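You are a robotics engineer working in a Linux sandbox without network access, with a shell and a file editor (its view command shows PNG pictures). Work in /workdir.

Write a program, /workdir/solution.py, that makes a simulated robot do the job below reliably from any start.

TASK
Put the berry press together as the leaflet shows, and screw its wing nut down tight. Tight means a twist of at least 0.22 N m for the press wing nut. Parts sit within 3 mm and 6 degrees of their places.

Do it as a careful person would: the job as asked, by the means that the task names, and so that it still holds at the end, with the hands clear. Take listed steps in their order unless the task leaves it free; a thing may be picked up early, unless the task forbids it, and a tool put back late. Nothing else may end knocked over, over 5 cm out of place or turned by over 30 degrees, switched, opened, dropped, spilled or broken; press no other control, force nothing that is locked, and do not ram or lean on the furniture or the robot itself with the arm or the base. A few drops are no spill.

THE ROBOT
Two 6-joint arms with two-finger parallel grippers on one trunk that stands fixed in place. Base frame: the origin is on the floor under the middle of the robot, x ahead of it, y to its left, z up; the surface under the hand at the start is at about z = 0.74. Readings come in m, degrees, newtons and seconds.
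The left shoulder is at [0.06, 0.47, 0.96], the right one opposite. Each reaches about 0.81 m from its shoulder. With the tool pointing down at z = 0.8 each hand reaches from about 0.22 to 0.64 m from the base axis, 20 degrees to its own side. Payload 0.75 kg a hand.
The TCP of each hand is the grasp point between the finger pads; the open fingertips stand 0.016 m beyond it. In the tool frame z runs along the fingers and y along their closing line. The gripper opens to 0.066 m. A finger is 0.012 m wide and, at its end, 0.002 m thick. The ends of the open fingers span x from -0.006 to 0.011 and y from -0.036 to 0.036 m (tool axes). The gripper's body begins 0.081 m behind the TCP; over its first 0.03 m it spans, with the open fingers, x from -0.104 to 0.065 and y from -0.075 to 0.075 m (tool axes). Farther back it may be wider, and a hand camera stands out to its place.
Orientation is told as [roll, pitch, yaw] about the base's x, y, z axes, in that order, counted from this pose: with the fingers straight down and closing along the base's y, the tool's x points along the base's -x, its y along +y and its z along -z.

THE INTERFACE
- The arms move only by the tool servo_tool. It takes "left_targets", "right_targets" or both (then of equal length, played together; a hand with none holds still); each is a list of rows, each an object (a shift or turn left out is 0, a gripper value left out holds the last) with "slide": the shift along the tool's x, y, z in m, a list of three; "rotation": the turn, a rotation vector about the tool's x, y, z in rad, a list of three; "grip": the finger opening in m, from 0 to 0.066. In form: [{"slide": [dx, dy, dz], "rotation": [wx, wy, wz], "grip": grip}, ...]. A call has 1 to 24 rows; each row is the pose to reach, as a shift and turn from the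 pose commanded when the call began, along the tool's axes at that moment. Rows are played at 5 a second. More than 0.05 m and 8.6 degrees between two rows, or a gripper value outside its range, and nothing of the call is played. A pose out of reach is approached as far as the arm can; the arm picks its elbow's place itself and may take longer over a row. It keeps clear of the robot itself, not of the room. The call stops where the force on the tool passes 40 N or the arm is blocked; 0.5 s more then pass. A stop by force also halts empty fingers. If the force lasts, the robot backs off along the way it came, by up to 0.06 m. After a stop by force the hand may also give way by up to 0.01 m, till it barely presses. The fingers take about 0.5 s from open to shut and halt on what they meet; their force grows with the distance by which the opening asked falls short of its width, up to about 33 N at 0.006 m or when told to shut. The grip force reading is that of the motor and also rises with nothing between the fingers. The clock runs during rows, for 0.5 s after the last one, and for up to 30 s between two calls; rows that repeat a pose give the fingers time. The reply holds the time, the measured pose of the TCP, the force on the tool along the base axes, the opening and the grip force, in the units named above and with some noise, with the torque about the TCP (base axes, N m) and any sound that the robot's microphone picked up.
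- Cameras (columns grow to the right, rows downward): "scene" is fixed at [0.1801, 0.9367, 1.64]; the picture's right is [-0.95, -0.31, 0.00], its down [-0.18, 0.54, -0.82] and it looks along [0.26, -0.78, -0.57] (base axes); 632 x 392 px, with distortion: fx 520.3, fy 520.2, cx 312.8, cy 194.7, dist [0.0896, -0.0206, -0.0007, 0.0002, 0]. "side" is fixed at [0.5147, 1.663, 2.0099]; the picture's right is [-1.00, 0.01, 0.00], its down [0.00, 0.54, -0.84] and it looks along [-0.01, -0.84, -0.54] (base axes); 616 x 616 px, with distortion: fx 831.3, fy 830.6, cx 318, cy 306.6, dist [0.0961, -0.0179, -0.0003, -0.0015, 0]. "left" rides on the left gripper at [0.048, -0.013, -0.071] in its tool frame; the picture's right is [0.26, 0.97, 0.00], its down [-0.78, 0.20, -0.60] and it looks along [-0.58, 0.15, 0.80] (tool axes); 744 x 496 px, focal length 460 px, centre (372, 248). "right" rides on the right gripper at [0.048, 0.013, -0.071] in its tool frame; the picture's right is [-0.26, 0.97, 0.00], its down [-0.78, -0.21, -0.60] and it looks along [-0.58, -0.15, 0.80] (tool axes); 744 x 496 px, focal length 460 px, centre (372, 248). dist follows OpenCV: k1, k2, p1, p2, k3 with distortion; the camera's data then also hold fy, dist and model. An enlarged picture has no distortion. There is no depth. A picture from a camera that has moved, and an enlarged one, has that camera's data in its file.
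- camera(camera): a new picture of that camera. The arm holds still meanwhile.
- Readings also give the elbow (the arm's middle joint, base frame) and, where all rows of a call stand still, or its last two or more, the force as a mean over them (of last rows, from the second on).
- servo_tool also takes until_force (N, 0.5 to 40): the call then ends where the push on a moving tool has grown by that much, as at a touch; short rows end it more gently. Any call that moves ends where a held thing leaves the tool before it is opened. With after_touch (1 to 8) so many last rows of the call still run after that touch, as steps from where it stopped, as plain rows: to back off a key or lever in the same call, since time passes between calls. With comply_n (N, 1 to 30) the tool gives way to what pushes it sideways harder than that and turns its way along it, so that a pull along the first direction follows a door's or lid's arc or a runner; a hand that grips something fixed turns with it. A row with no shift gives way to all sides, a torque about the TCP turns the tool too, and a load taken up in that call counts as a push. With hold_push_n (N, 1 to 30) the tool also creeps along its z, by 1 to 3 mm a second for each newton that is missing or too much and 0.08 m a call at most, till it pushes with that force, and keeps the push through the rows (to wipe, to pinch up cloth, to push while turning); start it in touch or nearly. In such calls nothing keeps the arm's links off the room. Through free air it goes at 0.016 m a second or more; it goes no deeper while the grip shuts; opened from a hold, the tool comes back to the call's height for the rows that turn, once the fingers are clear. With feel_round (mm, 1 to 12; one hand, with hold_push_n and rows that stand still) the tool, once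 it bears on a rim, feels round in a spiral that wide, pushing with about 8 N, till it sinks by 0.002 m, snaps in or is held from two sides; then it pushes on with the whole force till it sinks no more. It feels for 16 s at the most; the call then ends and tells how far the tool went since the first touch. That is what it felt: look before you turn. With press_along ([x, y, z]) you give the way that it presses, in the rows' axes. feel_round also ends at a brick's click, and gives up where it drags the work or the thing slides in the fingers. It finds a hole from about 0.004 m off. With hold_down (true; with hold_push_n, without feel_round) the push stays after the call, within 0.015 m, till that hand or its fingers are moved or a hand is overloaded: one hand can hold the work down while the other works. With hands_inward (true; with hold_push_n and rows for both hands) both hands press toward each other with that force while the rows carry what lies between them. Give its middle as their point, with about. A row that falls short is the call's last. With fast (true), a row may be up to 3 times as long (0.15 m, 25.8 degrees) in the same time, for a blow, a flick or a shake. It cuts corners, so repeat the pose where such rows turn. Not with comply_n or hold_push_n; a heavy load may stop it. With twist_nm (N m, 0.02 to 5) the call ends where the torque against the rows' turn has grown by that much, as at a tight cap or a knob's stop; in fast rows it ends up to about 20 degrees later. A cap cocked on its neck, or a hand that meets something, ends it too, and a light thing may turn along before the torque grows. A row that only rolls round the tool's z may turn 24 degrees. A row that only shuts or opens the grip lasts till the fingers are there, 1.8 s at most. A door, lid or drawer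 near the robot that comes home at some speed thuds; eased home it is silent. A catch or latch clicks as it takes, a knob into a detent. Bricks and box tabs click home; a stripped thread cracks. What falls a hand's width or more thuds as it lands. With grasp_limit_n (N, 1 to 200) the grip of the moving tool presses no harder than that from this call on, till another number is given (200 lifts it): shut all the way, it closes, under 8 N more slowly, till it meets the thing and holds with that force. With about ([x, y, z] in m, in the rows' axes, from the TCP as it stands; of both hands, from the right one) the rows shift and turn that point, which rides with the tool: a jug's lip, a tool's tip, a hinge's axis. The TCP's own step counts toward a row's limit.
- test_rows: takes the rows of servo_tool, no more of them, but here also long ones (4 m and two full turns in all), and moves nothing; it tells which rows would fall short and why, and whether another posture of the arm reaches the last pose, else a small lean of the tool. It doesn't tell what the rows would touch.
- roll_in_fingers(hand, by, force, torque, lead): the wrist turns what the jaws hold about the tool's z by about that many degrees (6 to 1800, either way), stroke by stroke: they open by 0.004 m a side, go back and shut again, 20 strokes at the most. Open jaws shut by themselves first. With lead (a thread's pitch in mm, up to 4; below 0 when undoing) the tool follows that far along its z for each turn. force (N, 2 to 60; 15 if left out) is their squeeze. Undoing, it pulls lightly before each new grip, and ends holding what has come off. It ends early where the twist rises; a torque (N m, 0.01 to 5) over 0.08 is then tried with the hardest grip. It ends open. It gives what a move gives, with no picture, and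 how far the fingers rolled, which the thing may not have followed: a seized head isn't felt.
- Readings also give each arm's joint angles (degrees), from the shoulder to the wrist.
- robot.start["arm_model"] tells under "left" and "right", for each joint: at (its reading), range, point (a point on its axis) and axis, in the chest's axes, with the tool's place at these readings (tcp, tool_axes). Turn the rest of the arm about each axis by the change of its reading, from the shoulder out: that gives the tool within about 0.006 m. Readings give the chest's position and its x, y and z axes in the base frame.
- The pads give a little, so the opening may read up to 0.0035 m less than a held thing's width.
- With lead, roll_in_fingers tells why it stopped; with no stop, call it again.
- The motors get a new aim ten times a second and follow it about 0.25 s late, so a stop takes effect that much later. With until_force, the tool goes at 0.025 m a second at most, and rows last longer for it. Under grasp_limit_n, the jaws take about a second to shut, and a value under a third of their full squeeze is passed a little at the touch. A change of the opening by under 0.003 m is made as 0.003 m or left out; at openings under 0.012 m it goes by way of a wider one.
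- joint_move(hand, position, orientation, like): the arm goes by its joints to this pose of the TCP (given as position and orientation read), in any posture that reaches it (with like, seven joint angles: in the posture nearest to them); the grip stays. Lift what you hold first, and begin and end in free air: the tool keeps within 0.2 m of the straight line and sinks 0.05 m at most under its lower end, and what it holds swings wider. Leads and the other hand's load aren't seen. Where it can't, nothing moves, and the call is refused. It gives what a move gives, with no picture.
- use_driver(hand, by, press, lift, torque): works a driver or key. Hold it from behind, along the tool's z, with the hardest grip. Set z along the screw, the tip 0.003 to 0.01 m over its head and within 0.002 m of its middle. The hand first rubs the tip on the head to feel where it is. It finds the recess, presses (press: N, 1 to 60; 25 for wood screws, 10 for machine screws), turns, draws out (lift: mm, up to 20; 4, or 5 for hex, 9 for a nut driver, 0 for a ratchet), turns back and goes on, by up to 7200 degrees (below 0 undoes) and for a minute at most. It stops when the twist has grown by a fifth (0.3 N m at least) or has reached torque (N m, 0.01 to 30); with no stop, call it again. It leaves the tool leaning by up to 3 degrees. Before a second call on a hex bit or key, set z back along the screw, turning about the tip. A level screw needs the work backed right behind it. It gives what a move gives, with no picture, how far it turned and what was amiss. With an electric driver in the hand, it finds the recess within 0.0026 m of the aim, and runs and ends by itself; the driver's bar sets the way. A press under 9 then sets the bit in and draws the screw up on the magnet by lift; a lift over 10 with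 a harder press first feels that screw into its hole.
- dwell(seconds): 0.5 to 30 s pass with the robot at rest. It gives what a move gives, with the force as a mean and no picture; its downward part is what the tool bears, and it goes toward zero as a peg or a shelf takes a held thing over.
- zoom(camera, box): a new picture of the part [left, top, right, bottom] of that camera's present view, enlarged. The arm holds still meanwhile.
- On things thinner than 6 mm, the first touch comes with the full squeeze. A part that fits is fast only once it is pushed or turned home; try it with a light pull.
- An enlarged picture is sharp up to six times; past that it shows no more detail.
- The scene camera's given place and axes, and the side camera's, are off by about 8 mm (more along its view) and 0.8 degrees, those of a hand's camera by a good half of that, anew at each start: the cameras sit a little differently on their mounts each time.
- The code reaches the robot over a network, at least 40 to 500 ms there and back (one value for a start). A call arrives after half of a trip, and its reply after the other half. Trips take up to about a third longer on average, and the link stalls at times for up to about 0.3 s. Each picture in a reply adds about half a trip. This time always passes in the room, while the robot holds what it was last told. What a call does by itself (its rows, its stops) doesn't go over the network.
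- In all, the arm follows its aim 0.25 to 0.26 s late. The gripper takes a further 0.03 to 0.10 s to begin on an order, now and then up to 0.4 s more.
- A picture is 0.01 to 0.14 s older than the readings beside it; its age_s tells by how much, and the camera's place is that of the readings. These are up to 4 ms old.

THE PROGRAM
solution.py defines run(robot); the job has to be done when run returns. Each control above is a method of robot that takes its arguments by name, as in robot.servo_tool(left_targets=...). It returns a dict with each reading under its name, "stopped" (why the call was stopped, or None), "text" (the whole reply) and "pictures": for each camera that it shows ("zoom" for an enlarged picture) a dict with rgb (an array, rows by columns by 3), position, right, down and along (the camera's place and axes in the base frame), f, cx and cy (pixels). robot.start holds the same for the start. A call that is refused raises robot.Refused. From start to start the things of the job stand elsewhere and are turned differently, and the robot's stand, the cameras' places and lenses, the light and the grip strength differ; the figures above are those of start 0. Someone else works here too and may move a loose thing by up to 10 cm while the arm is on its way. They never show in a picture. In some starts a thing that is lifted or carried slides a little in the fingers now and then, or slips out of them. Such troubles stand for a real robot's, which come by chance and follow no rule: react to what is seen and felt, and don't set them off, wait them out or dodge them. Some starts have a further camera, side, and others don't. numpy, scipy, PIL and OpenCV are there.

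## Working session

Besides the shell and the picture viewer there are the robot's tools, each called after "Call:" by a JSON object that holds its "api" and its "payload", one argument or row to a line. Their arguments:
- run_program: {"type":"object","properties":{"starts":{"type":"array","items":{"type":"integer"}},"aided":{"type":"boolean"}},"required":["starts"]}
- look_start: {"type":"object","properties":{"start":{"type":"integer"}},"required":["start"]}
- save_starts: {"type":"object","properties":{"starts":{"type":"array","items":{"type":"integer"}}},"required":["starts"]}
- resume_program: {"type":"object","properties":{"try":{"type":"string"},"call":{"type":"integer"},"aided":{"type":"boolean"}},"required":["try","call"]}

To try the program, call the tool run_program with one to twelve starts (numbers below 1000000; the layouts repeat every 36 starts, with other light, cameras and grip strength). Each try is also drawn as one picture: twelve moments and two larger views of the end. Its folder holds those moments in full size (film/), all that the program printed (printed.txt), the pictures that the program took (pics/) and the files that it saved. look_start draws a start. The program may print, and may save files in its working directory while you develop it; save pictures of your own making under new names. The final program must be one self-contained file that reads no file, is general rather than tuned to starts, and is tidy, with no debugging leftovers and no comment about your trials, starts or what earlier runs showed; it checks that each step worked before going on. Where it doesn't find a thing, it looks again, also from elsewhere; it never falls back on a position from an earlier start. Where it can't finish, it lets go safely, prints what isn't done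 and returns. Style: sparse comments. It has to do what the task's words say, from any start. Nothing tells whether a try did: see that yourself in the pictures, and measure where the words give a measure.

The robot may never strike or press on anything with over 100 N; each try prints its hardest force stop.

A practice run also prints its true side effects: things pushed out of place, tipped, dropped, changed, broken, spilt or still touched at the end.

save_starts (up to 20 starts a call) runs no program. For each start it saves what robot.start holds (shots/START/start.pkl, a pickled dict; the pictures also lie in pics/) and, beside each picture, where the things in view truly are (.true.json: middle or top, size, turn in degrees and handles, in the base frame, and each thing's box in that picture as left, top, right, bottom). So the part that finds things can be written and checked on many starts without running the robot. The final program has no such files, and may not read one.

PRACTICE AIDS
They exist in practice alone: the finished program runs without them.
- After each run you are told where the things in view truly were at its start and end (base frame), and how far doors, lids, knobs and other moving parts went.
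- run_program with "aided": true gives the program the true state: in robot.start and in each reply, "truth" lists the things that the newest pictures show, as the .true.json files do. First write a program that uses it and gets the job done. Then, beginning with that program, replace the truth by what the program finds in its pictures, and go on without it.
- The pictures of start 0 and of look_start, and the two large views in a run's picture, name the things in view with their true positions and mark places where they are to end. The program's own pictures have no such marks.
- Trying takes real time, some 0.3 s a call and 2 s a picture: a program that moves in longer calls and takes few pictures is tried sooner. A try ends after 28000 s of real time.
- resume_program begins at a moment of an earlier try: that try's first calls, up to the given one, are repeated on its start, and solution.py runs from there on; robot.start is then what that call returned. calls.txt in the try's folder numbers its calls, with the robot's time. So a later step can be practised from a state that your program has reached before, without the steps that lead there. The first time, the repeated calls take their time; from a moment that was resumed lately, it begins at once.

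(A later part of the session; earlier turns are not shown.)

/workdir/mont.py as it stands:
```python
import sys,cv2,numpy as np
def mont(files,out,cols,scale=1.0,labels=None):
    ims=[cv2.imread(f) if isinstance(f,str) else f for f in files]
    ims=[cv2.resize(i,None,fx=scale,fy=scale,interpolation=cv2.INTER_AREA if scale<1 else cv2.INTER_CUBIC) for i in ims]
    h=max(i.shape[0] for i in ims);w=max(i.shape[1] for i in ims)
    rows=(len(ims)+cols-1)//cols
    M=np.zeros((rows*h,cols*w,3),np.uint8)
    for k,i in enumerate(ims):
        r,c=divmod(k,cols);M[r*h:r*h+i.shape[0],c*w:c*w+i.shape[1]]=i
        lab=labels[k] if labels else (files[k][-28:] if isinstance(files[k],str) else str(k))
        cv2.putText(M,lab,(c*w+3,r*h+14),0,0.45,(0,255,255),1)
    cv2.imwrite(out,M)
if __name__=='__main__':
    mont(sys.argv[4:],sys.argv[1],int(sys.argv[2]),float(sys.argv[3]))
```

View /workdir/tmp/m1.png

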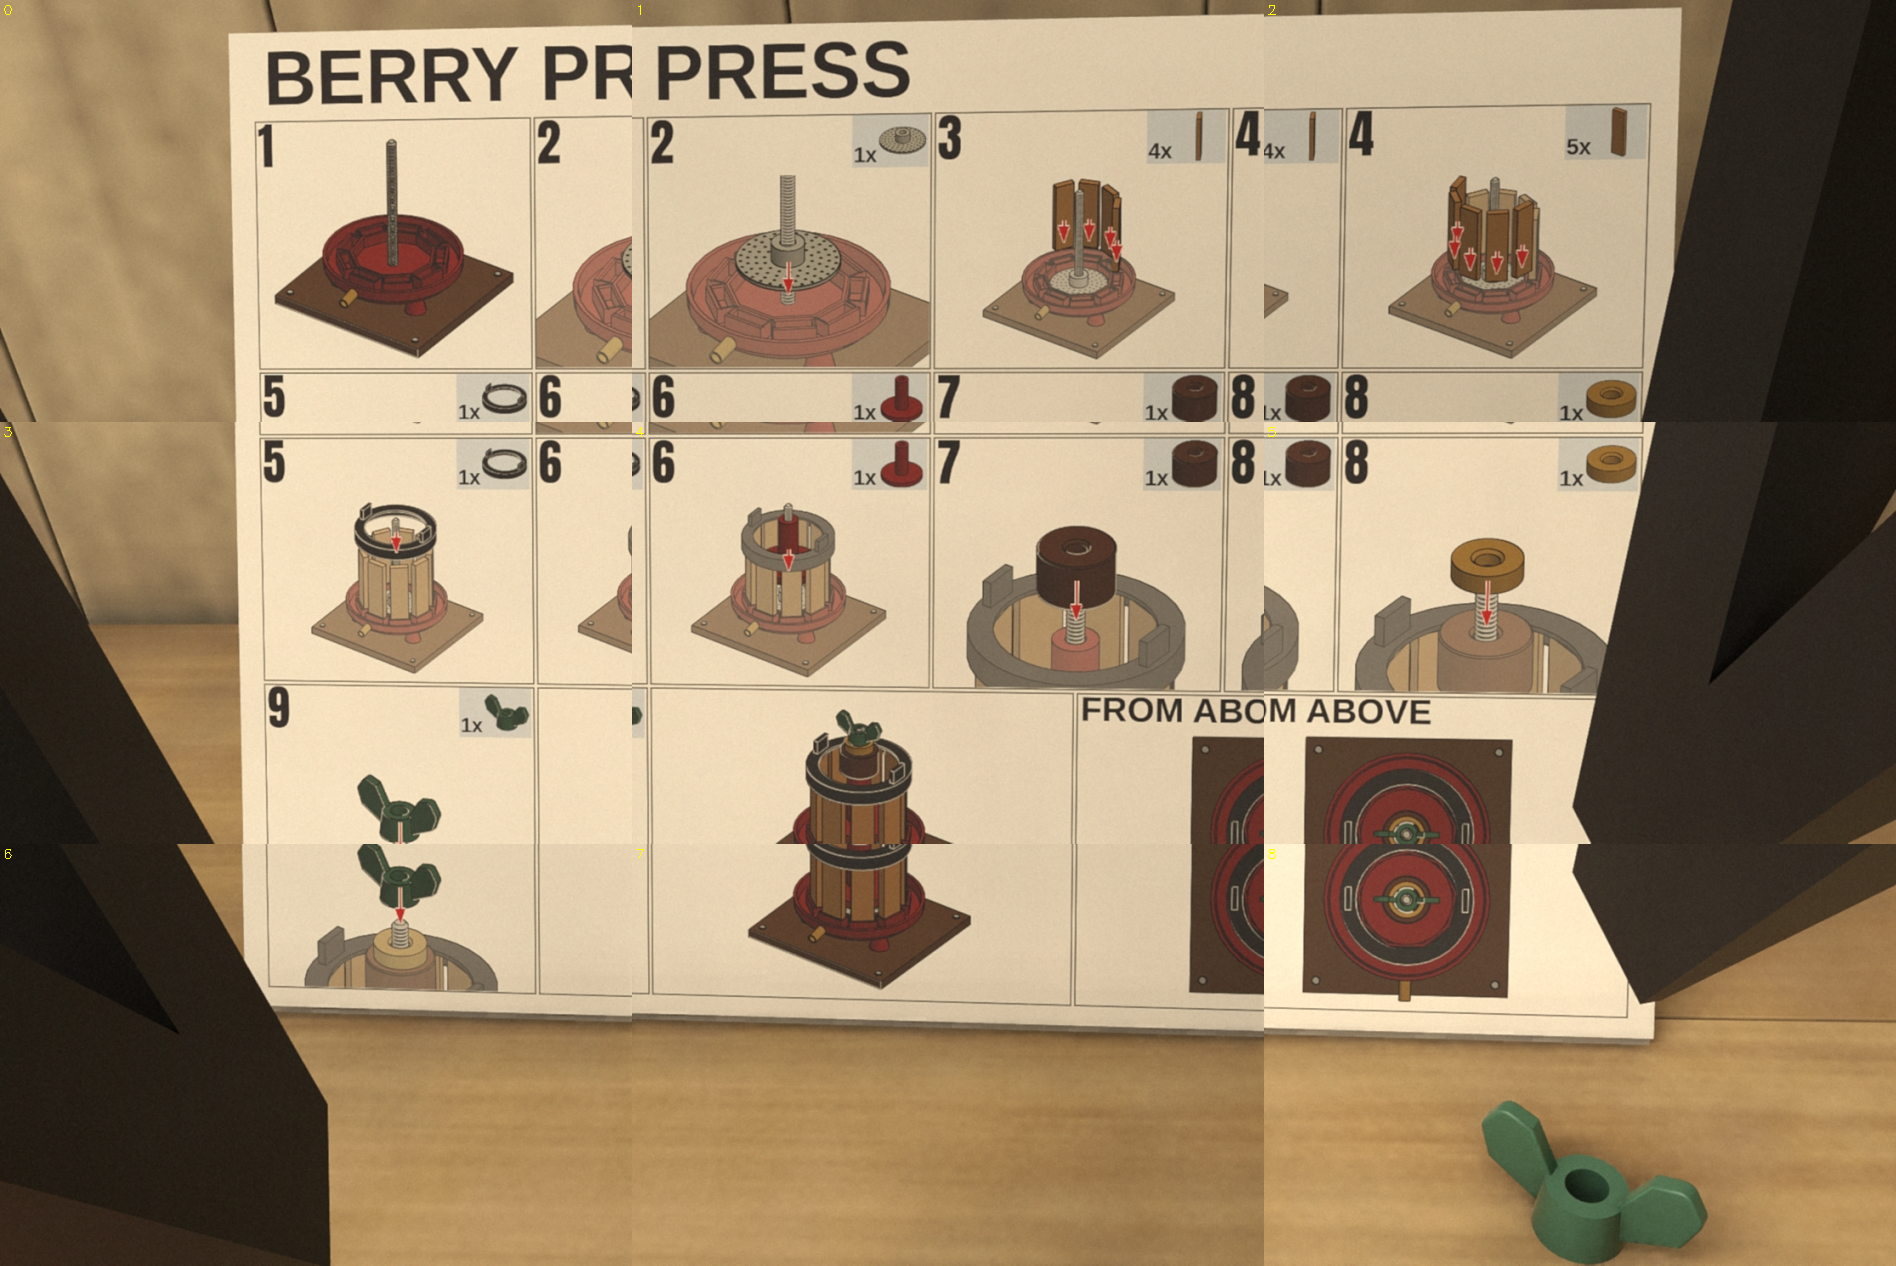

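```bash
cd /workdir
cat > solution.py <<'E'
import numpy as np, pickle
def proj(p,X):
    d=np.array(X)-p['position']; z=d@p['along']
    return p['cx']+p['f']*(d@p['right'])/z, p['cy']+p['f']*(d@p['down'])/z, p['f']/z
def run(robot):
    P=robot.start['pictures']
    def zoom(cam,X,size):
        u,v,s=proj(P[cam],X); h,w=P[cam]['rgb'].shape[:2]
        a=size*s/2; b=a*h/w
        return robot.zoom(camera=cam,box=[float(u-a),float(v-b),float(u+a),float(v+b)])
    robot.joint_move(hand='left',position=[0.45,0.45,0.95],orientation=[0,0,0])
    zoom('side',[0.47,0.45,1.0],0.28)
    robot.joint_move(hand='left',position=[0.45,0.45,0.95],orientation=[0,0,90])
    zoom('side',[0.45,0.45,1.0],0.28)
    robot.joint_move(hand='left',position=[0.45,0.45,0.95],orientation=[0,0,-90])
    zoom('side',[0.45,0.45,1.0],0.28)
    robot.joint_move(hand='left',position=[0.45,0.55,1.05],orientation=[110,0,0])
    zoom('side',[0.47,0.50,1.05],0.28)
    robot.joint_move(hand='left',position=[0.45,0.45,1.05],orientation=[0,-90,0])
    zoom('side',[0.38,0.45,1.05],0.28)
    robot.joint_move(hand='left',position=[0.3,0.6,1.05],orientation=[0,0,0])
    zoom('side',[0.55,-0.04,0.83],0.28)
E
```

```text
(no output)
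```

Call:
{"api": "run_program", "payload": {
  "starts": [0]
}}

```text
start 0: the program crashed; ended at 8 s after 7 calls; force stops 0; side effects: none; picture: runs/005_start0/film.png
truly, at the start (base frame, m): press stave middle [0.502, 0.284, 0.803], turned -90.0 degrees; press stave middle [0.502, 0.22, 0.803], turned -90.0 degrees; press stave middle [0.502, 0.156, 0.803], turned -90.0 degrees; press stave middle [0.55, 0.284, 0.803], turned -90.0 degrees; press stave middle [0.55, 0.22, 0.803], turned -90.0 degrees; press stave middle [0.55, 0.156, 0.803], turned -90.0 degrees; press stave middle [0.598, 0.284, 0.803], turned -90.0 degrees; press stave middle [0.598, 0.22, 0.803], turned -90.0 degrees; press stave middle [0.598, 0.156, 0.803], turned -90.0 degrees; drain grid middle [0.641, -0.251, 0.75], turned -78.0 degrees; basket hoop middle [0.449, -0.254, 0.758], turned -88.0 degrees; pressing plate middle [0.497, -0.409, 0.783], turned -74.0 degrees; pressing block middle [0.632, -0.366, 0.756], turned -81.0 degrees; thrust collar middle [0.597, -0.468, 0.745], turned -83.0 degrees; press wing nut middle [0.724, -0.395, 0.758], turned -124.0 degrees
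truly, at the end (base frame, m): press stave middle [0.502, 0.284, 0.803], turned -90.0 degrees; press stave middle [0.502, 0.22, 0.803], turned -90.0 degrees; press stave middle [0.502, 0.156, 0.803], turned -90.0 degrees; press stave middle [0.55, 0.284, 0.803], turned -90.0 degrees; press stave middle [0.55, 0.22, 0.803], turned -90.0 degrees; press stave middle [0.55, 0.156, 0.803], turned -90.0 degrees; press stave middle [0.598, 0.284, 0.803], turned -90.0 degrees; press stave middle [0.598, 0.22, 0.803], turned -90.0 degrees; press stave middle [0.598, 0.156, 0.803], turned -90.0 degrees; drain grid middle [0.641, -0.251, 0.75], turned -78.0 degrees; basket hoop middle [0.449, -0.254, 0.758], turned -88.0 degrees; pressing plate middle [0.497, -0.409, 0.783], turned -74.0 degrees; pressing block middle [0.632, -0.366, 0.756], turned -81.0 degrees; thrust collar middle [0.597, -0.468, 0.745], turned -83.0 degrees; press wing nut middle [0.724, -0.395, 0.758], turned -124.0 degrees
Traceback (most recent call last):
  File "solution.py", line 17, in run
    robot.joint_move(hand='left',position=[0.45,0.55,1.05],orientation=[110,0,0])
    ~~~~~~~~~~~~~~~~^^^^^^^^^^^^^^^^^^^^^^^^^^^^^^^^^^^^^^^^^^^^^^^^^^^^^^^^^^^^^
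Refused: it found no way there; nothing moved
```

```bash
cd /workdir; python3 mont.py tmp/m1.png 3 1.0 runs/005_start0/pics/*zoom.png
```

```text
(no output)
```

View /workdir/tmp/m1.png

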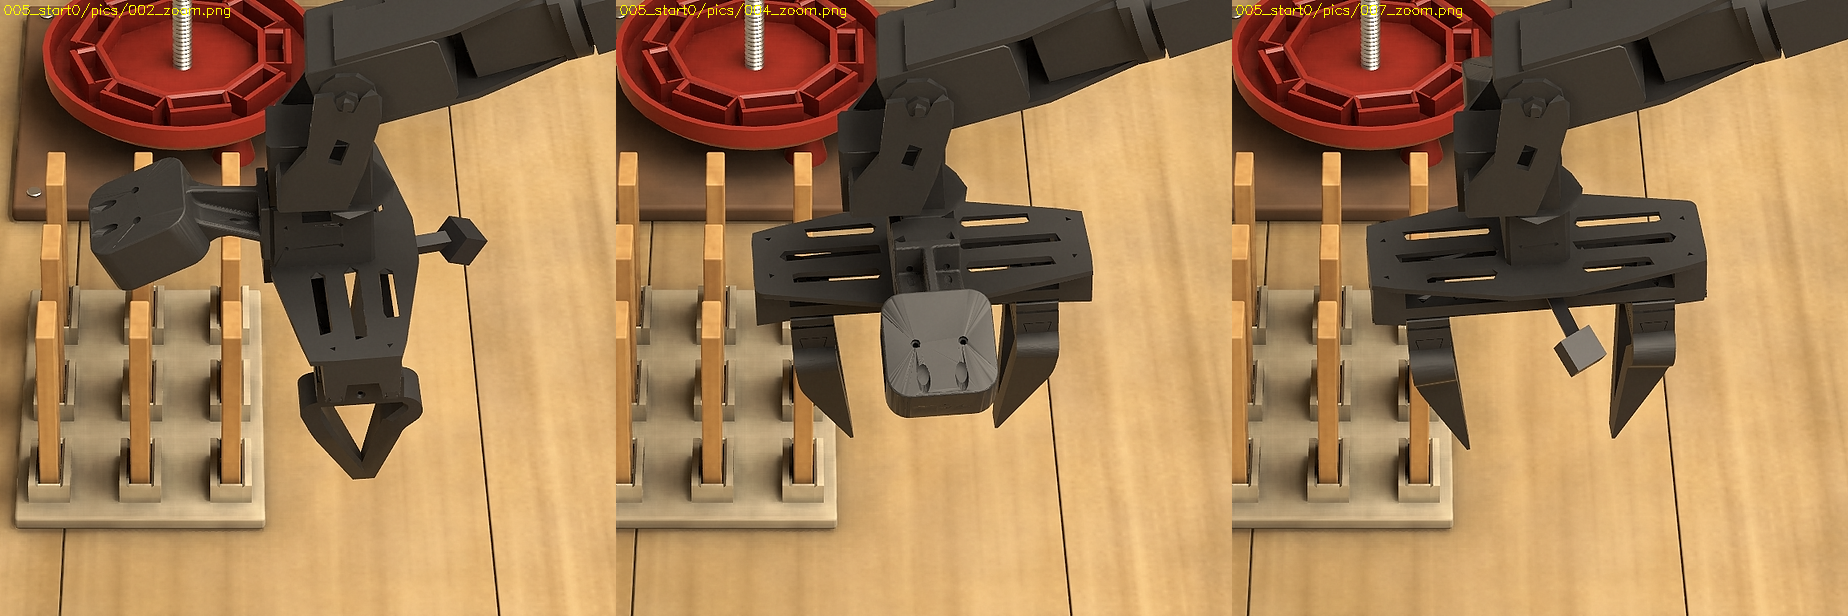

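```bash
cd /workdir; cat > solution.py <<'E'
import numpy as np, pickle
def proj(p,X):
    d=np.array(X)-p['position']; z=d@p['along']
    x,y=(d@p['right'])/z,(d@p['down'])/z
    k=p.get('dist',[0,0]); r2=x*x+y*y; s=1+k[0]*r2+k[1]*r2*r2
    return p['cx']+p['f']*x*s, p['cy']+p['f']*y*s, p['f']/z
def run(robot):
    P=robot.start['pictures']; log=[]
    def zoom(cam,X,size,tag):
        u,v,s=proj(P[cam],X); h,w=P[cam]['rgb'].shape[:2]
        a=size*s/2; b=a*h/w
        try: r=robot.zoom(camera=cam,box=[float(u-a),float(v-b),float(u+a),float(v+b)])
        except robot.Refused as e: print(e); return
        log.append((tag,cam,r['pictures']['zoom'],None))
    robot.joint_move(hand='left',position=[0.2,0.7,1.1],orientation=[0,0,40])
    robot.joint_move(hand='right',position=[0.2,-0.75,1.1],orientation=[0,0,-40])
    T={t['name']:t['centre'] for t in robot.start['truth']}
    for cam in ('scene','side'):
        zoom(cam,[0.55,-0.04,0.84],0.36 if cam=='scene' else 0.26,'base')
        zoom(cam,[0.55,0.22,0.80],0.3 if cam=='scene' else 0.22,'rack')
        zoom(cam,[0.5,-0.33,0.76],0.36,'parts')
        zoom(cam,[0.66,-0.35,0.76],0.3,'parts')
    def hand(h,p,o,tag):
        try: r=robot.joint_move(hand=h,position=p,orientation=o)
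        except robot.Refused as e: print(e,p,o); return
        r=robot.dwell(seconds=0.5)
        log.append((tag,h,robot.camera(camera=h)['pictures'][h],r))
    hand('right',[0.45,-0.06,1.02],[0,15,0],'base')
    hand('right',[0.52,-0.04,1.02],[0,20,0],'base')
    hand('right',[0.55,-0.12,1.0],[0,0,90],'base')
    hand('right',[0.38,-0.06,0.9],[0,-10,0],'base')
    for n in ('drain grid','basket hoop','pressing plate','pressing block','thrust collar','press wing nut'):
        c=T[n]; hand('right',[c[0]-0.04,c[1],c[2]+(0.1 if n in('basket hoop','pressing plate') else 0.06)],[0,0,0],n)
    hand('left',[0.50,0.22,0.95],[0,0,0],'rack')
    hand('left',[0.55,0.28,0.95],[0,0,-90],'rack')
    hand('left',[0.55,0.04,1.0],[0,0,-90],'base')
    pickle.dump((log,robot.start['truth']),open('log.pkl','wb'))
E
```

```text
(no output)
```

Call:
{"api": "run_program", "payload": {
  "starts": [0,17,25],
  "aided": true
}}

```text
start 0: the program ran to its end; ended at 35 s after 39 calls; force stops 0; side effects: none; picture: runs/006_start0/film.png
truly, at the start (base frame, m): press stave middle [0.502, 0.284, 0.803], turned -90.0 degrees; press stave middle [0.502, 0.22, 0.803], turned -90.0 degrees; press stave middle [0.502, 0.156, 0.803], turned -90.0 degrees; press stave middle [0.55, 0.284, 0.803], turned -90.0 degrees; press stave middle [0.55, 0.22, 0.803], turned -90.0 degrees; press stave middle [0.55, 0.156, 0.803], turned -90.0 degrees; press stave middle [0.598, 0.284, 0.803], turned -90.0 degrees; press stave middle [0.598, 0.22, 0.803], turned -90.0 degrees; press stave middle [0.598, 0.156, 0.803], turned -90.0 degrees; drain grid middle [0.641, -0.251, 0.75], turned -78.0 degrees; basket hoop middle [0.449, -0.254, 0.758], turned -88.0 degrees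; pressing plate middle [0.497, -0.409, 0.783], turned -74.0 degrees; pressing block middle [0.632, -0.366, 0.756], turned -81.0 degrees; thrust collar middle [0.597, -0.468, 0.745], turned -83.0 degrees; press wing nut middle [0.724, -0.395, 0.758], turned -124.0 degrees
truly, at the end (base frame, m): press stave middle [0.502, 0.284, 0.803], turned -90.0 degrees; press stave middle [0.502, 0.22, 0.803], turned -90.0 degrees; press stave middle [0.502, 0.156, 0.803], turned -90.0 degrees; press stave middle [0.55, 0.284, 0.803], turned -90.0 degrees; press stave middle [0.55, 0.22, 0.803], turned -90.0 degrees; press stave middle [0.55, 0.156, 0.803], turned -90.0 degrees; press stave middle [0.598, 0.284, 0.803], turned -90.0 degrees; press stave middle [0.598, 0.22, 0.803], turned -90.0 degrees; press stave middle [0.598, 0.156, 0.803], turned -90.0 degrees; drain grid middle [0.641, -0.251, 0.75], turned -78.0 degrees; basket hoop middle [0.449, -0.254, 0.758], turned -88.0 degrees; pressing plate middle [0.497, -0.409, 0.783], turned -74.0 degrees; pressing block middle [0.632, -0.366, 0.756], turned -81.0 degrees; thrust collar middle [0.597, -0.468, 0.745], turned -83.0 degrees; press wing nut middle [0.724, -0.395, 0.758], turned -124.0 degrees; leaflet middle [0.899, -0.227, 0.873], turned -91.0 degrees
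it found no way there; nothing moved [0.45, -0.06, 1.02] [0, 15, 0]
it found no way there; nothing moved [0.52, -0.04, 1.02] [0, 20, 0]
it found no way there; nothing moved [0.55, -0.12, 1.0] [0, 0, 90]
it found no way there; nothing moved [0.6839999999999999, -0.395, 0.8180000000000001] [0, 0, 0]
it found no way there; nothing moved [0.55, 0.04, 1.0] [0, 0, -90]

start 17: the program ran to its end; ended at 28 s after 37 calls; force stops 0; side effects: none; picture: runs/006_start17/film.png
truly, at the start (base frame, m): press stave middle [0.502, 0.284, 0.803], turned -90.0 degrees; press stave middle [0.502, 0.22, 0.803], turned -90.0 degrees; press stave middle [0.502, 0.156, 0.803], turned -90.0 degrees; press stave middle [0.55, 0.284, 0.803], turned -90.0 degrees; press stave middle [0.55, 0.22, 0.803], turned -90.0 degrees; press stave middle [0.55, 0.156, 0.803], turned -90.0 degrees; press stave middle [0.598, 0.284, 0.803], turned -90.0 degrees; press stave middle [0.598, 0.22, 0.803], turned -90.0 degrees; press stave middle [0.598, 0.156, 0.803], turned -90.0 degrees; drain grid middle [0.668, -0.253, 0.75], turned -87.0 degrees; basket hoop middle [0.483, -0.279, 0.758], turned -57.0 degrees; pressing plate middle [0.516, -0.444, 0.783], turned -101.0 degrees; pressing block middle [0.63, -0.366, 0.756], turned -89.0 degrees; thrust collar middle [0.64, -0.449, 0.745], turned -115.0 degrees; press wing nut middle [0.71, -0.35, 0.758], turned -91.0 degrees
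truly, at the end (base frame, m): press stave middle [0.502, 0.284, 0.803], turned -90.0 degrees; press stave middle [0.502, 0.22, 0.803], turned -90.0 degrees; press stave middle [0.502, 0.156, 0.803], turned -90.0 degrees; press stave middle [0.55, 0.284, 0.803], turned -90.0 degrees; press stave middle [0.55, 0.22, 0.803], turned -90.0 degrees; press stave middle [0.55, 0.156, 0.803], turned -90.0 degrees; press stave middle [0.598, 0.284, 0.803], turned -90.0 degrees; press stave middle [0.598, 0.22, 0.803], turned -90.0 degrees; press stave middle [0.598, 0.156, 0.803], turned -90.0 degrees; drain grid middle [0.668, -0.253, 0.75], turned -87.0 degrees; basket hoop middle [0.483, -0.279, 0.758], turned -57.0 degrees; pressing plate middle [0.454, -0.43, 0.783], turned -98.0 degrees; pressing block middle [0.63, -0.366, 0.756], turned -89.0 degrees; thrust collar middle [0.64, -0.449, 0.745], turned -115.0 degrees; press wing nut middle [0.71, -0.35, 0.758], turned -91.0 degrees; leaflet middle [0.861, -0.285, 0.873], turned -89.0 degrees
it found no way there; nothing moved [0.45, -0.06, 1.02] [0, 15, 0]
it found no way there; nothing moved [0.52, -0.04, 1.02] [0, 20, 0]
it found no way there; nothing moved [0.55, -0.12, 1.0] [0, 0, 90]
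it found no way there; nothing moved [0.628, -0.253, 0.81] [0, 0, 0]
it found no way there; nothing moved [0.6699999999999999, -0.35, 0.8180000000000001] [0, 0, 0]
it found no way there; nothing moved [0.55, 0.04, 1.0] [0, 0, -90]

start 25: the program ran to its end; ended at 44 s after 41 calls; force stops 1, the hardest at 40 N; side effects: none; picture: runs/006_start25/film.png
truly, at the start (base frame, m): press stave middle [0.502, 0.284, 0.803], turned -90.0 degrees; press stave middle [0.502, 0.22, 0.803], turned -90.0 degrees; press stave middle [0.502, 0.156, 0.803], turned -90.0 degrees; press stave middle [0.55, 0.284, 0.803], turned -90.0 degrees; press stave middle [0.55, 0.22, 0.803], turned -90.0 degrees; press stave middle [0.55, 0.156, 0.803], turned -90.0 degrees; press stave middle [0.598, 0.284, 0.803], turned -90.0 degrees; press stave middle [0.598, 0.22, 0.803], turned -90.0 degrees; press stave middle [0.598, 0.156, 0.803], turned -90.0 degrees; drain grid middle [0.65, -0.251, 0.75], turned -86.0 degrees; basket hoop middle [0.481, -0.255, 0.758], turned -106.0 degrees; pressing plate middle [0.43, -0.438, 0.783], turned -103.0 degrees; pressing block middle [0.685, -0.348, 0.756], turned -86.0 degrees; thrust collar middle [0.53, -0.447, 0.745], turned -52.0 degrees; press wing nut middle [0.601, -0.442, 0.758], turned -118.0 degrees
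truly, at the end (base frame, m): press stave middle [0.502, 0.284, 0.803], turned -90.0 degrees; press stave middle [0.502, 0.22, 0.803], turned -90.0 degrees; press stave middle [0.502, 0.156, 0.803], turned -90.0 degrees; press stave middle [0.55, 0.284, 0.803], turned -90.0 degrees; press stave middle [0.55, 0.22, 0.803], turned -90.0 degrees; press stave middle [0.55, 0.156, 0.803], turned -90.0 degrees; press stave middle [0.598, 0.284, 0.803], turned -90.0 degrees; press stave middle [0.598, 0.22, 0.803], turned -90.0 degrees; press stave middle [0.598, 0.156, 0.803], turned -90.0 degrees; drain grid middle [0.65, -0.251, 0.75], turned -86.0 degrees; basket hoop middle [0.481, -0.255, 0.758], turned -106.0 degrees; pressing plate middle [0.43, -0.438, 0.783], turned -103.0 degrees; pressing block middle [0.685, -0.348, 0.756], turned -86.0 degrees; thrust collar middle [0.53, -0.447, 0.745], turned -52.0 degrees; press wing nut middle [0.601, -0.442, 0.758], turned -118.0 degrees; leaflet middle [0.891, -0.319, 0.873], turned -100.0 degrees
it found no way there; nothing moved [0.45, -0.06, 1.02] [0, 15, 0]
it found no way there; nothing moved [0.52, -0.04, 1.02] [0, 20, 0]
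it found no way there; nothing moved [0.55, -0.12, 1.0] [0, 0, 90]
it found no way there; nothing moved [0.55, 0.04, 1.0] [0, 0, -90]
```

```bash
cd /workdir
python3 - <<'E'
import pickle,cv2
from mont import mont
ims=[];lab=[]
for s in (0,17,25):
    log,tr=pickle.load(open(f'runs/006_start{s}/log.pkl','rb'))
    for i,(tag,cam,p,r) in enumerate(log):
        if r and s==25: print(s,i,tag,cam,r[cam+'_position'],r[cam+'_orientation'],r[cam+'_force'],r[cam+'_joint angles'])
        if tag=='base': ims.append(p['rgb'][...,::-1].copy()); lab.append(f'{s} {i} {cam}')
mont(ims,'tmp/m1.png',3,0.85,lab)
E
grep -n -i stop runs/006_start25/calls.txt; cat runs/006_start25/calls.txt | cut -c1-150 | tr '\n' ';'
```

```text
25 8 base right [0.2457, -0.7244, 1.0932] [1.6, 0.3, -32.3] [5.4, -2.2, 0.6] [-54.7, -7.6, 0.0, 92.4, 1.4, 96.2, -22.4]
25 9 drain grid right [0.6046, -0.2512, 0.7987] [-0.5, 1.4, 0.3] [-19.3, -7.0, 1.0] [21.9, 63.4, 0.0, 34.7, 0.1, 83.3, 21.5]
25 10 basket hoop right [0.4378, -0.2585, 0.8438] [-0.9, 1.8, 0.0] [10.3, 4.5, -2.9] [29.2, 26.2, 0.0, 95.9, 0.1, 60.0, 29.1]
25 11 pressing plate right [0.3872, -0.437, 0.8753] [-0.2, 1.5, -0.2] [8.8, 0.8, -2.1] [5.8, 6.2, 0.0, 119.9, 0.0, 55.4, 6.0]
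25 12 pressing block right [0.6407, -0.3511, 0.8048] [-0.3, 1.4, 0.0] [-19.9, -4.0, 0.6] [11.6, 66.3, 0.0, 27.7, 0.0, 87.4, 11.5]
25 13 thrust collar right [0.4842, -0.4458, 0.7918] [-0.1, 1.9, -0.1] [10.4, 1.2, -5.1] [3.3, 30.7, 0.0, 100.0, 0.0, 51.2, 3.4]
25 14 press wing nut right [0.555, -0.4417, 0.8101] [-0.1, 1.2, -0.2] [-12.1, -0.5, 1.7] [3.3, 39.5, 0.0, 79.1, 0.0, 62.6, 3.4]
25 15 rack left [0.497, 0.2223, 0.9411] [0.6, 1.1, -0.1] [-6.8, 4.9, 0.0] [29.5, 32.0, 0.0, 66.1, 0.1, 83.2, 29.4]
25 16 rack left [0.5451, 0.2789, 0.9399] [-1.2, 0.5, -89.7] [-14.0, 4.1, -2.8] [21.5, 36.7, 0.0, 58.2, 0.0, 86.4, -68.2]
1 1.3 s joint_move;2 4.7 s joint_move;3 5.0 s zoom;4 5.4 s zoom;5 5.8 s zoom;6 6.2 s zoom;7 6.7 s zoom;8 7.1 s zoom;9 7.5 s zoom;10 8.0 s zoom;11 10.5 s joint_move;12 11.8 s dwell;13 12.1 s camera;14 14.7 s joint_move;15 16.0 s dwell;16 16.2 s camera;17 18.6 s joint_move;18 19.9 s dwell;19 20.1 s camera;20 21.8 s joint_move;21 23.0 s dwell;22 23.3 s camera;23 26.3 s joint_move;24 27.6 s dwell;25 27.9 s camera;26 30.4 s joint_move;27 31.7 s dwell;28 31.9 s camera;29 33.5 s joint_move;30 34.8 s dwell;31 35.0 s camera;32 37.9 s joint_move;33 39.2 s dwell;34 39.5 s camera;35 41.9 s joint_move;36 43.1 s dwell;37 43.4 s camera;
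```

View /workdir/tmp/m1.png

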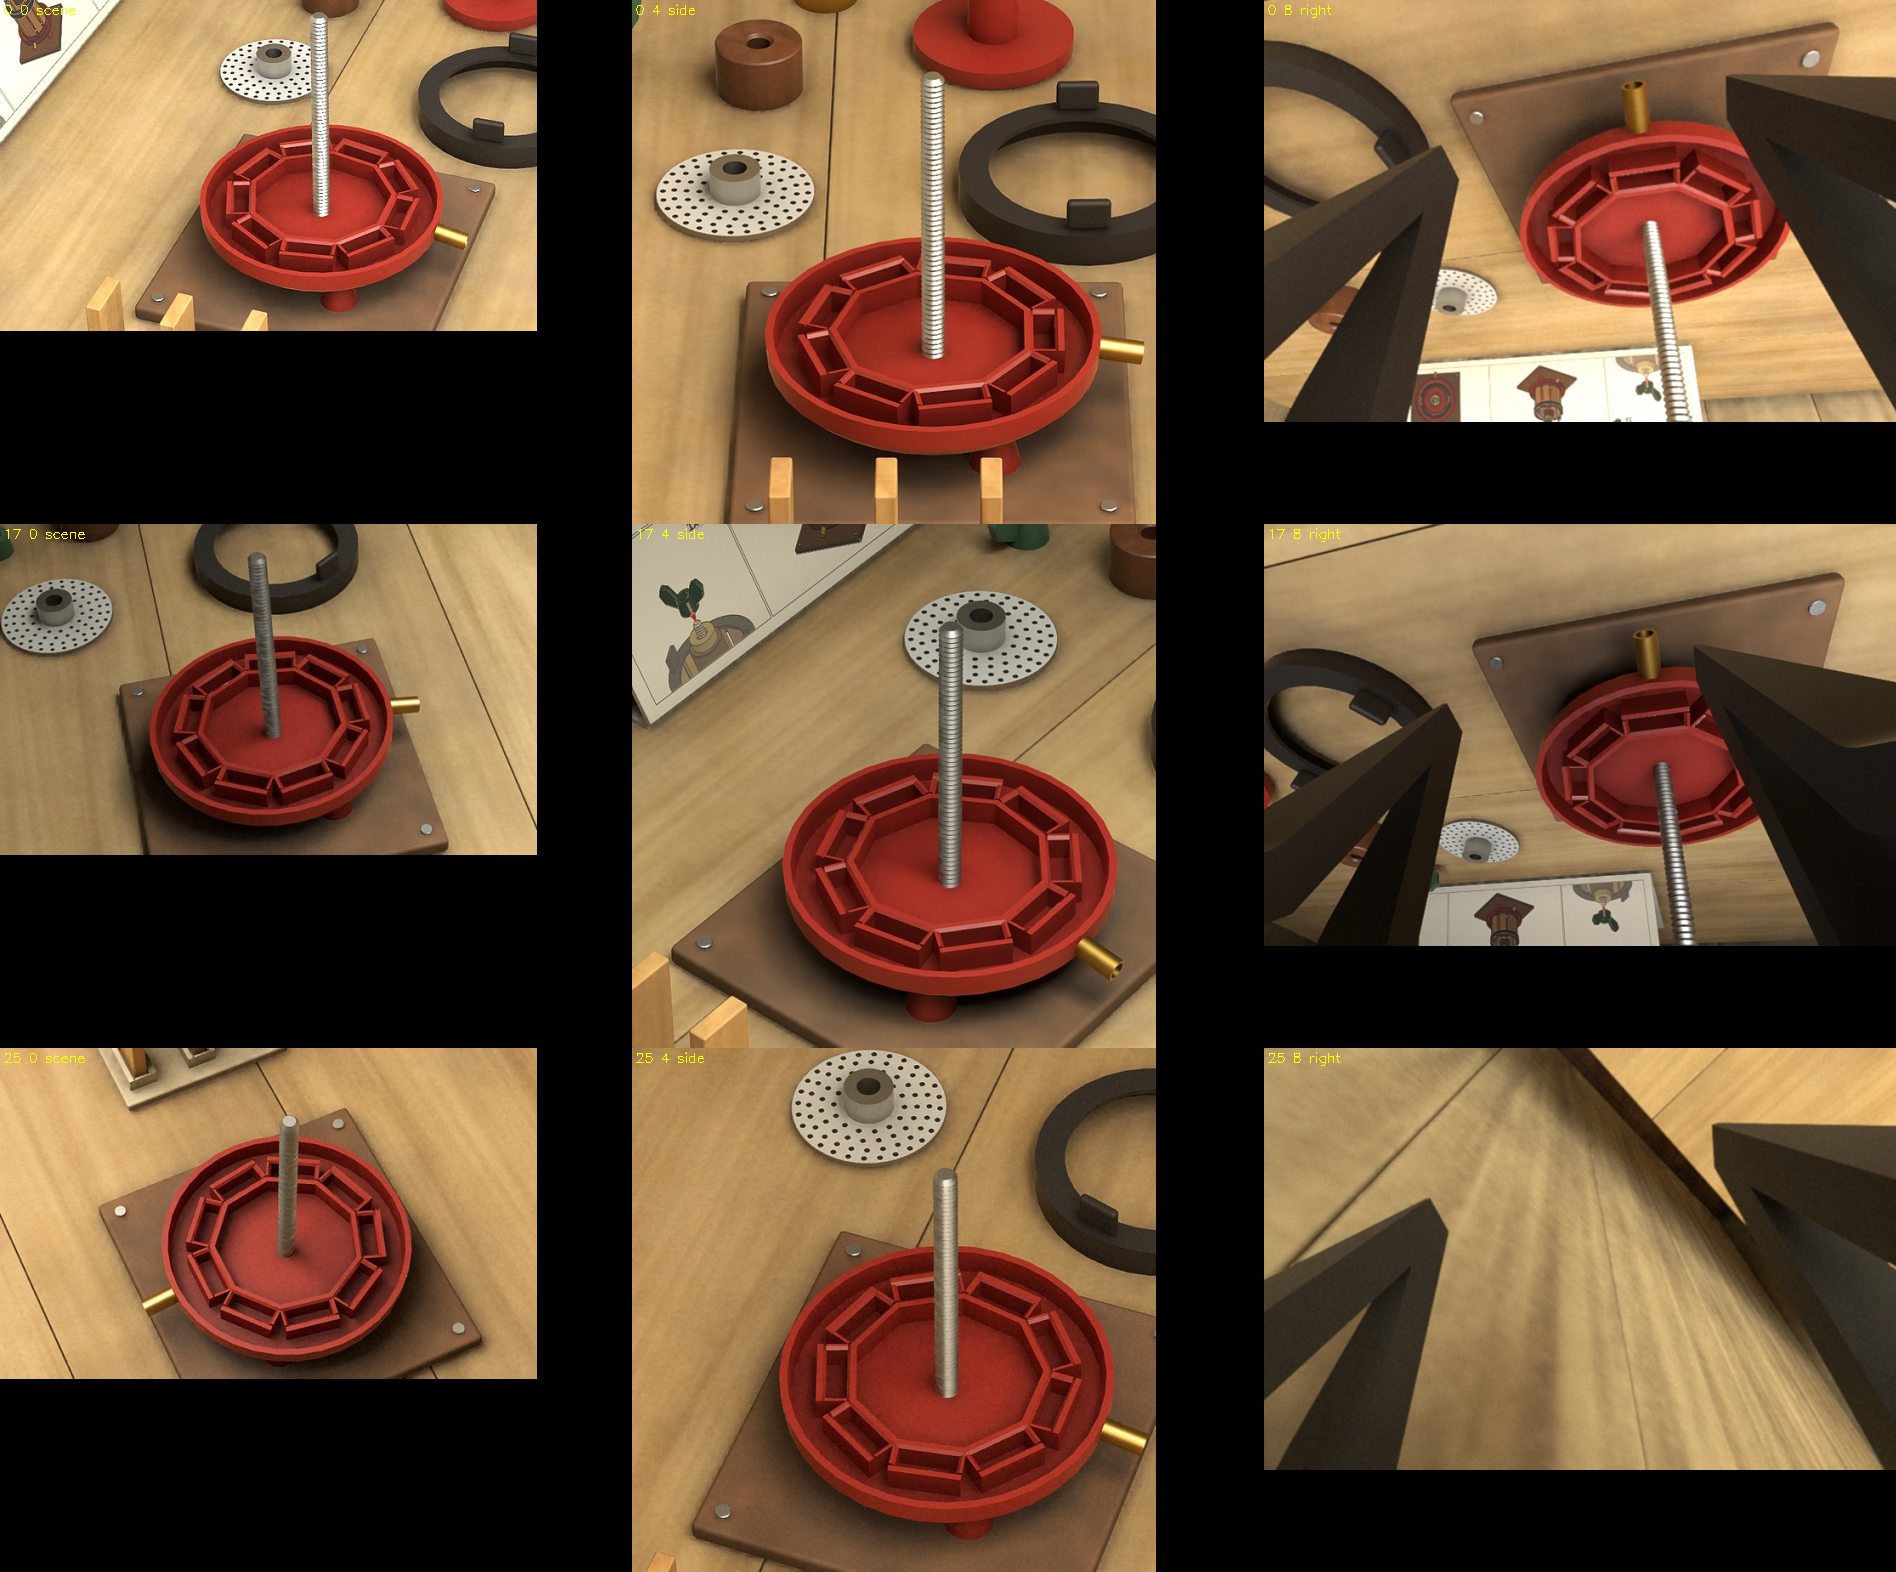

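```bash
cd /workdir; cat > tmp/tri.py <<'E'
import pickle,numpy as np
from scipy.optimize import least_squares
from scipy.spatial.transform import Rotation as Ro
L={s:pickle.load(open(f'runs/006_start{s}/log.pkl','rb'))[0] for s in (0,17,25)}
def px(u,v,c,r): return np.array([(u-632*c)/.85,(v-524*r)/.85])
# views: (start,idx,col,row): points
obs={(0,0,0,0):dict(top=(319,15),bot=(321,212),s_mp=(158,297+0),s_mm=(475,188)),
(0,4,1,0):dict(top=(933,77),bot=(933,353),s_pp=(755,505),s_pm=(770,291),s_mm=(1099,292),s_mp=(1109,505)),
(17,0,0,1):dict(top=(257,557),bot=(273,735),s_pm=(137,691),s_mm=(362,649),s_mp=(426,828)),
(17,4,1,1):dict(top=(951,627),bot=(950,882),s_pp=(704,941)),
(25,0,0,2):dict(top=(289,1121),bot=(287,1250),s_mp=(120,1211),s_pp=(338,1123),s_pm=(458,1328)),
(25,4,1,2):dict(top=(945,1174),bot=(946,1392),s_pp=(722,1510),s_pm=(853,1250))}
obs[(0,0,0,0)]=dict(top=(319,15),bot=(321,212),s_pp=(158,297),s_mm=(475,188))
def proj(p,X):
    d=np.array(X)-p['position']; z=d@p['along']
    return np.array([p['cx']+p['f']*(d@p['right'])/z, p['cy']+p['f']*(d@p['down'])/z])
def res(x):
    cx,cy,zt,zb,a,zs=x[:6]; o=[]
    P=dict(top=[cx,cy,zt],bot=[cx,cy,zb],s_pp=[cx+a,cy+a,zs],s_pm=[cx+a,cy-a,zs],s_mp=[cx-a,cy+a,zs],s_mm=[cx-a,cy-a,zs])
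    for k,((s,i,c,r),d) in enumerate(obs.items()):
        p=dict(L[s][i][2]); e=x[6+6*k:12+6*k]; R=Ro.from_rotvec(e[3:]).as_matrix()
        p['position']=p['position']+e[:3]
        for n in('right','down','along'): p[n]=R@p[n]
        for n,uv in d.items(): o+=list(proj(p,P[n])-px(*uv,c,r))
        o+=list(e[:3]/.006)+list(e[3:]/.008)
    o.append((zs-.752)/.003)
    return np.array(o)
r=least_squares(res,[.55,-.04,.95,.78,.09,.75]+[0]*36,x_scale=.01)
print(r.x[:6].round(4),r.cost)
E
python3 tmp/tri.py
python3 - <<'E'
import pickle,cv2
log,tr=pickle.load(open(f'runs/006_start25/log.pkl','rb'))
im=log[4][2]['rgb'][...,::-1]
cv2.imwrite('tmp/m1.png',cv2.resize(im[200:580,160:600],None,fx=3,fy=3,interpolation=cv2.INTER_CUBIC))
E
```

```text
[ 0.5286 -0.0502  0.9402  0.7732  0.0891  0.7468] 148.03368300543542
```

View /workdir/tmp/m1.png

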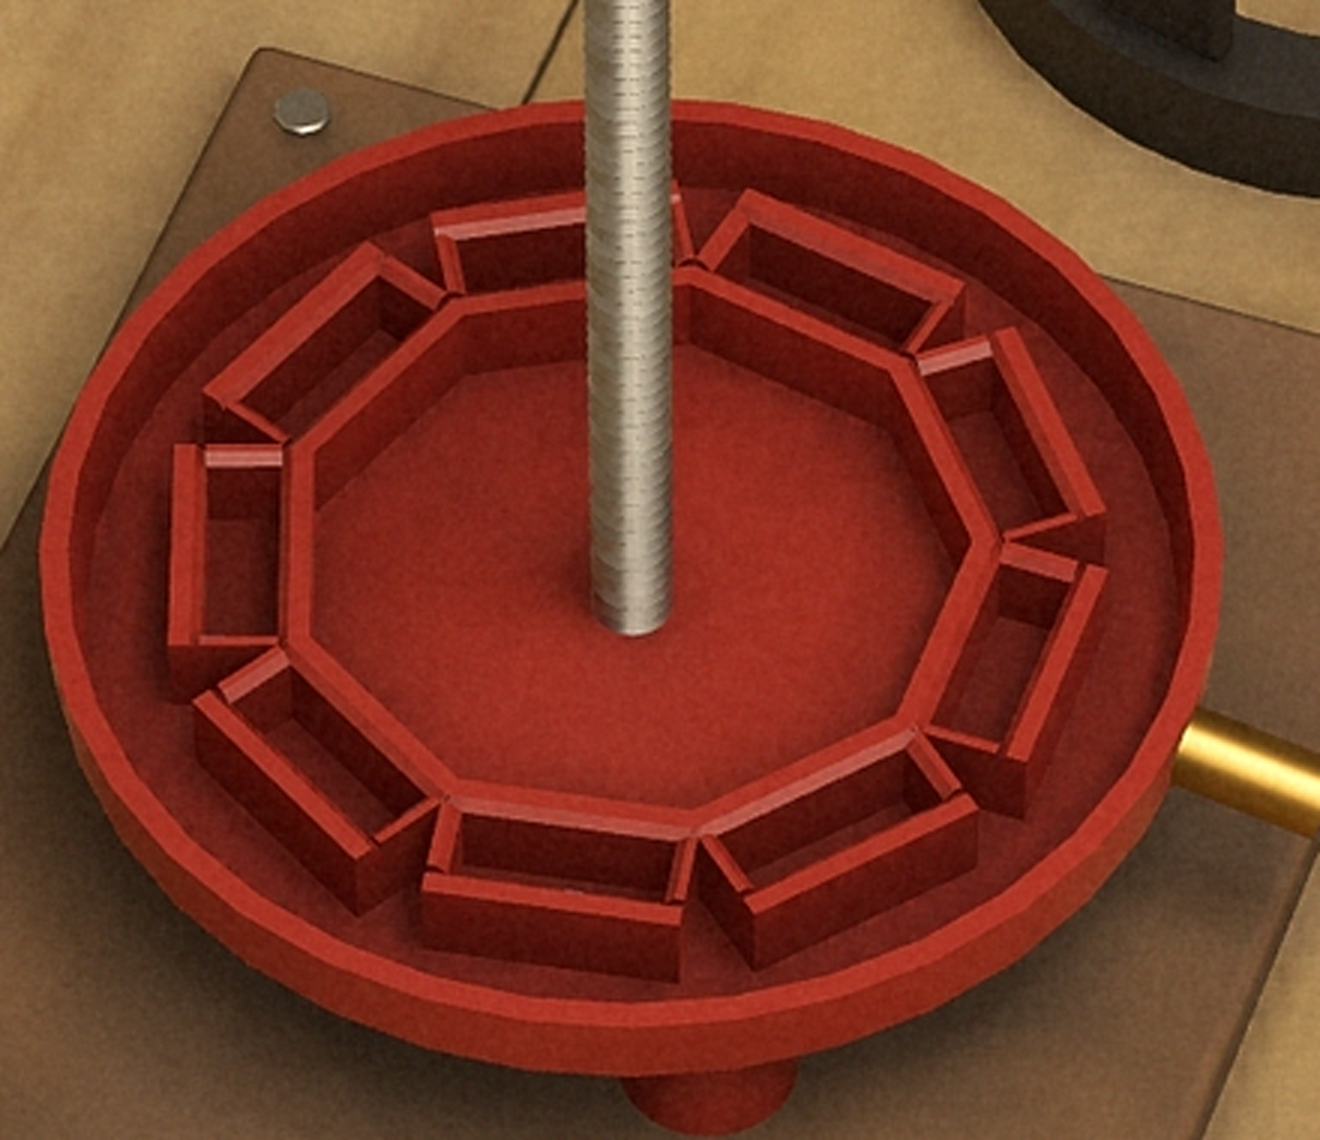

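```bash
cd /workdir
python3 - <<'E'
import pickle,cv2
from mont import mont
log,tr=pickle.load(open(f'runs/006_start25/log.pkl','rb'))
ims=[];lab=[]
for i,(tag,cam,p,r) in enumerate(log):
    if i>=9: ims.append(p['rgb'][...,::-1].copy()); lab.append(f'{i} {tag}')
ims.append(log[5][2]['rgb'][60:556,:,::-1].copy());lab.append('side')
mont(ims,'tmp/m1.png',3,0.85,lab)
E
```

```text
(no output)
```

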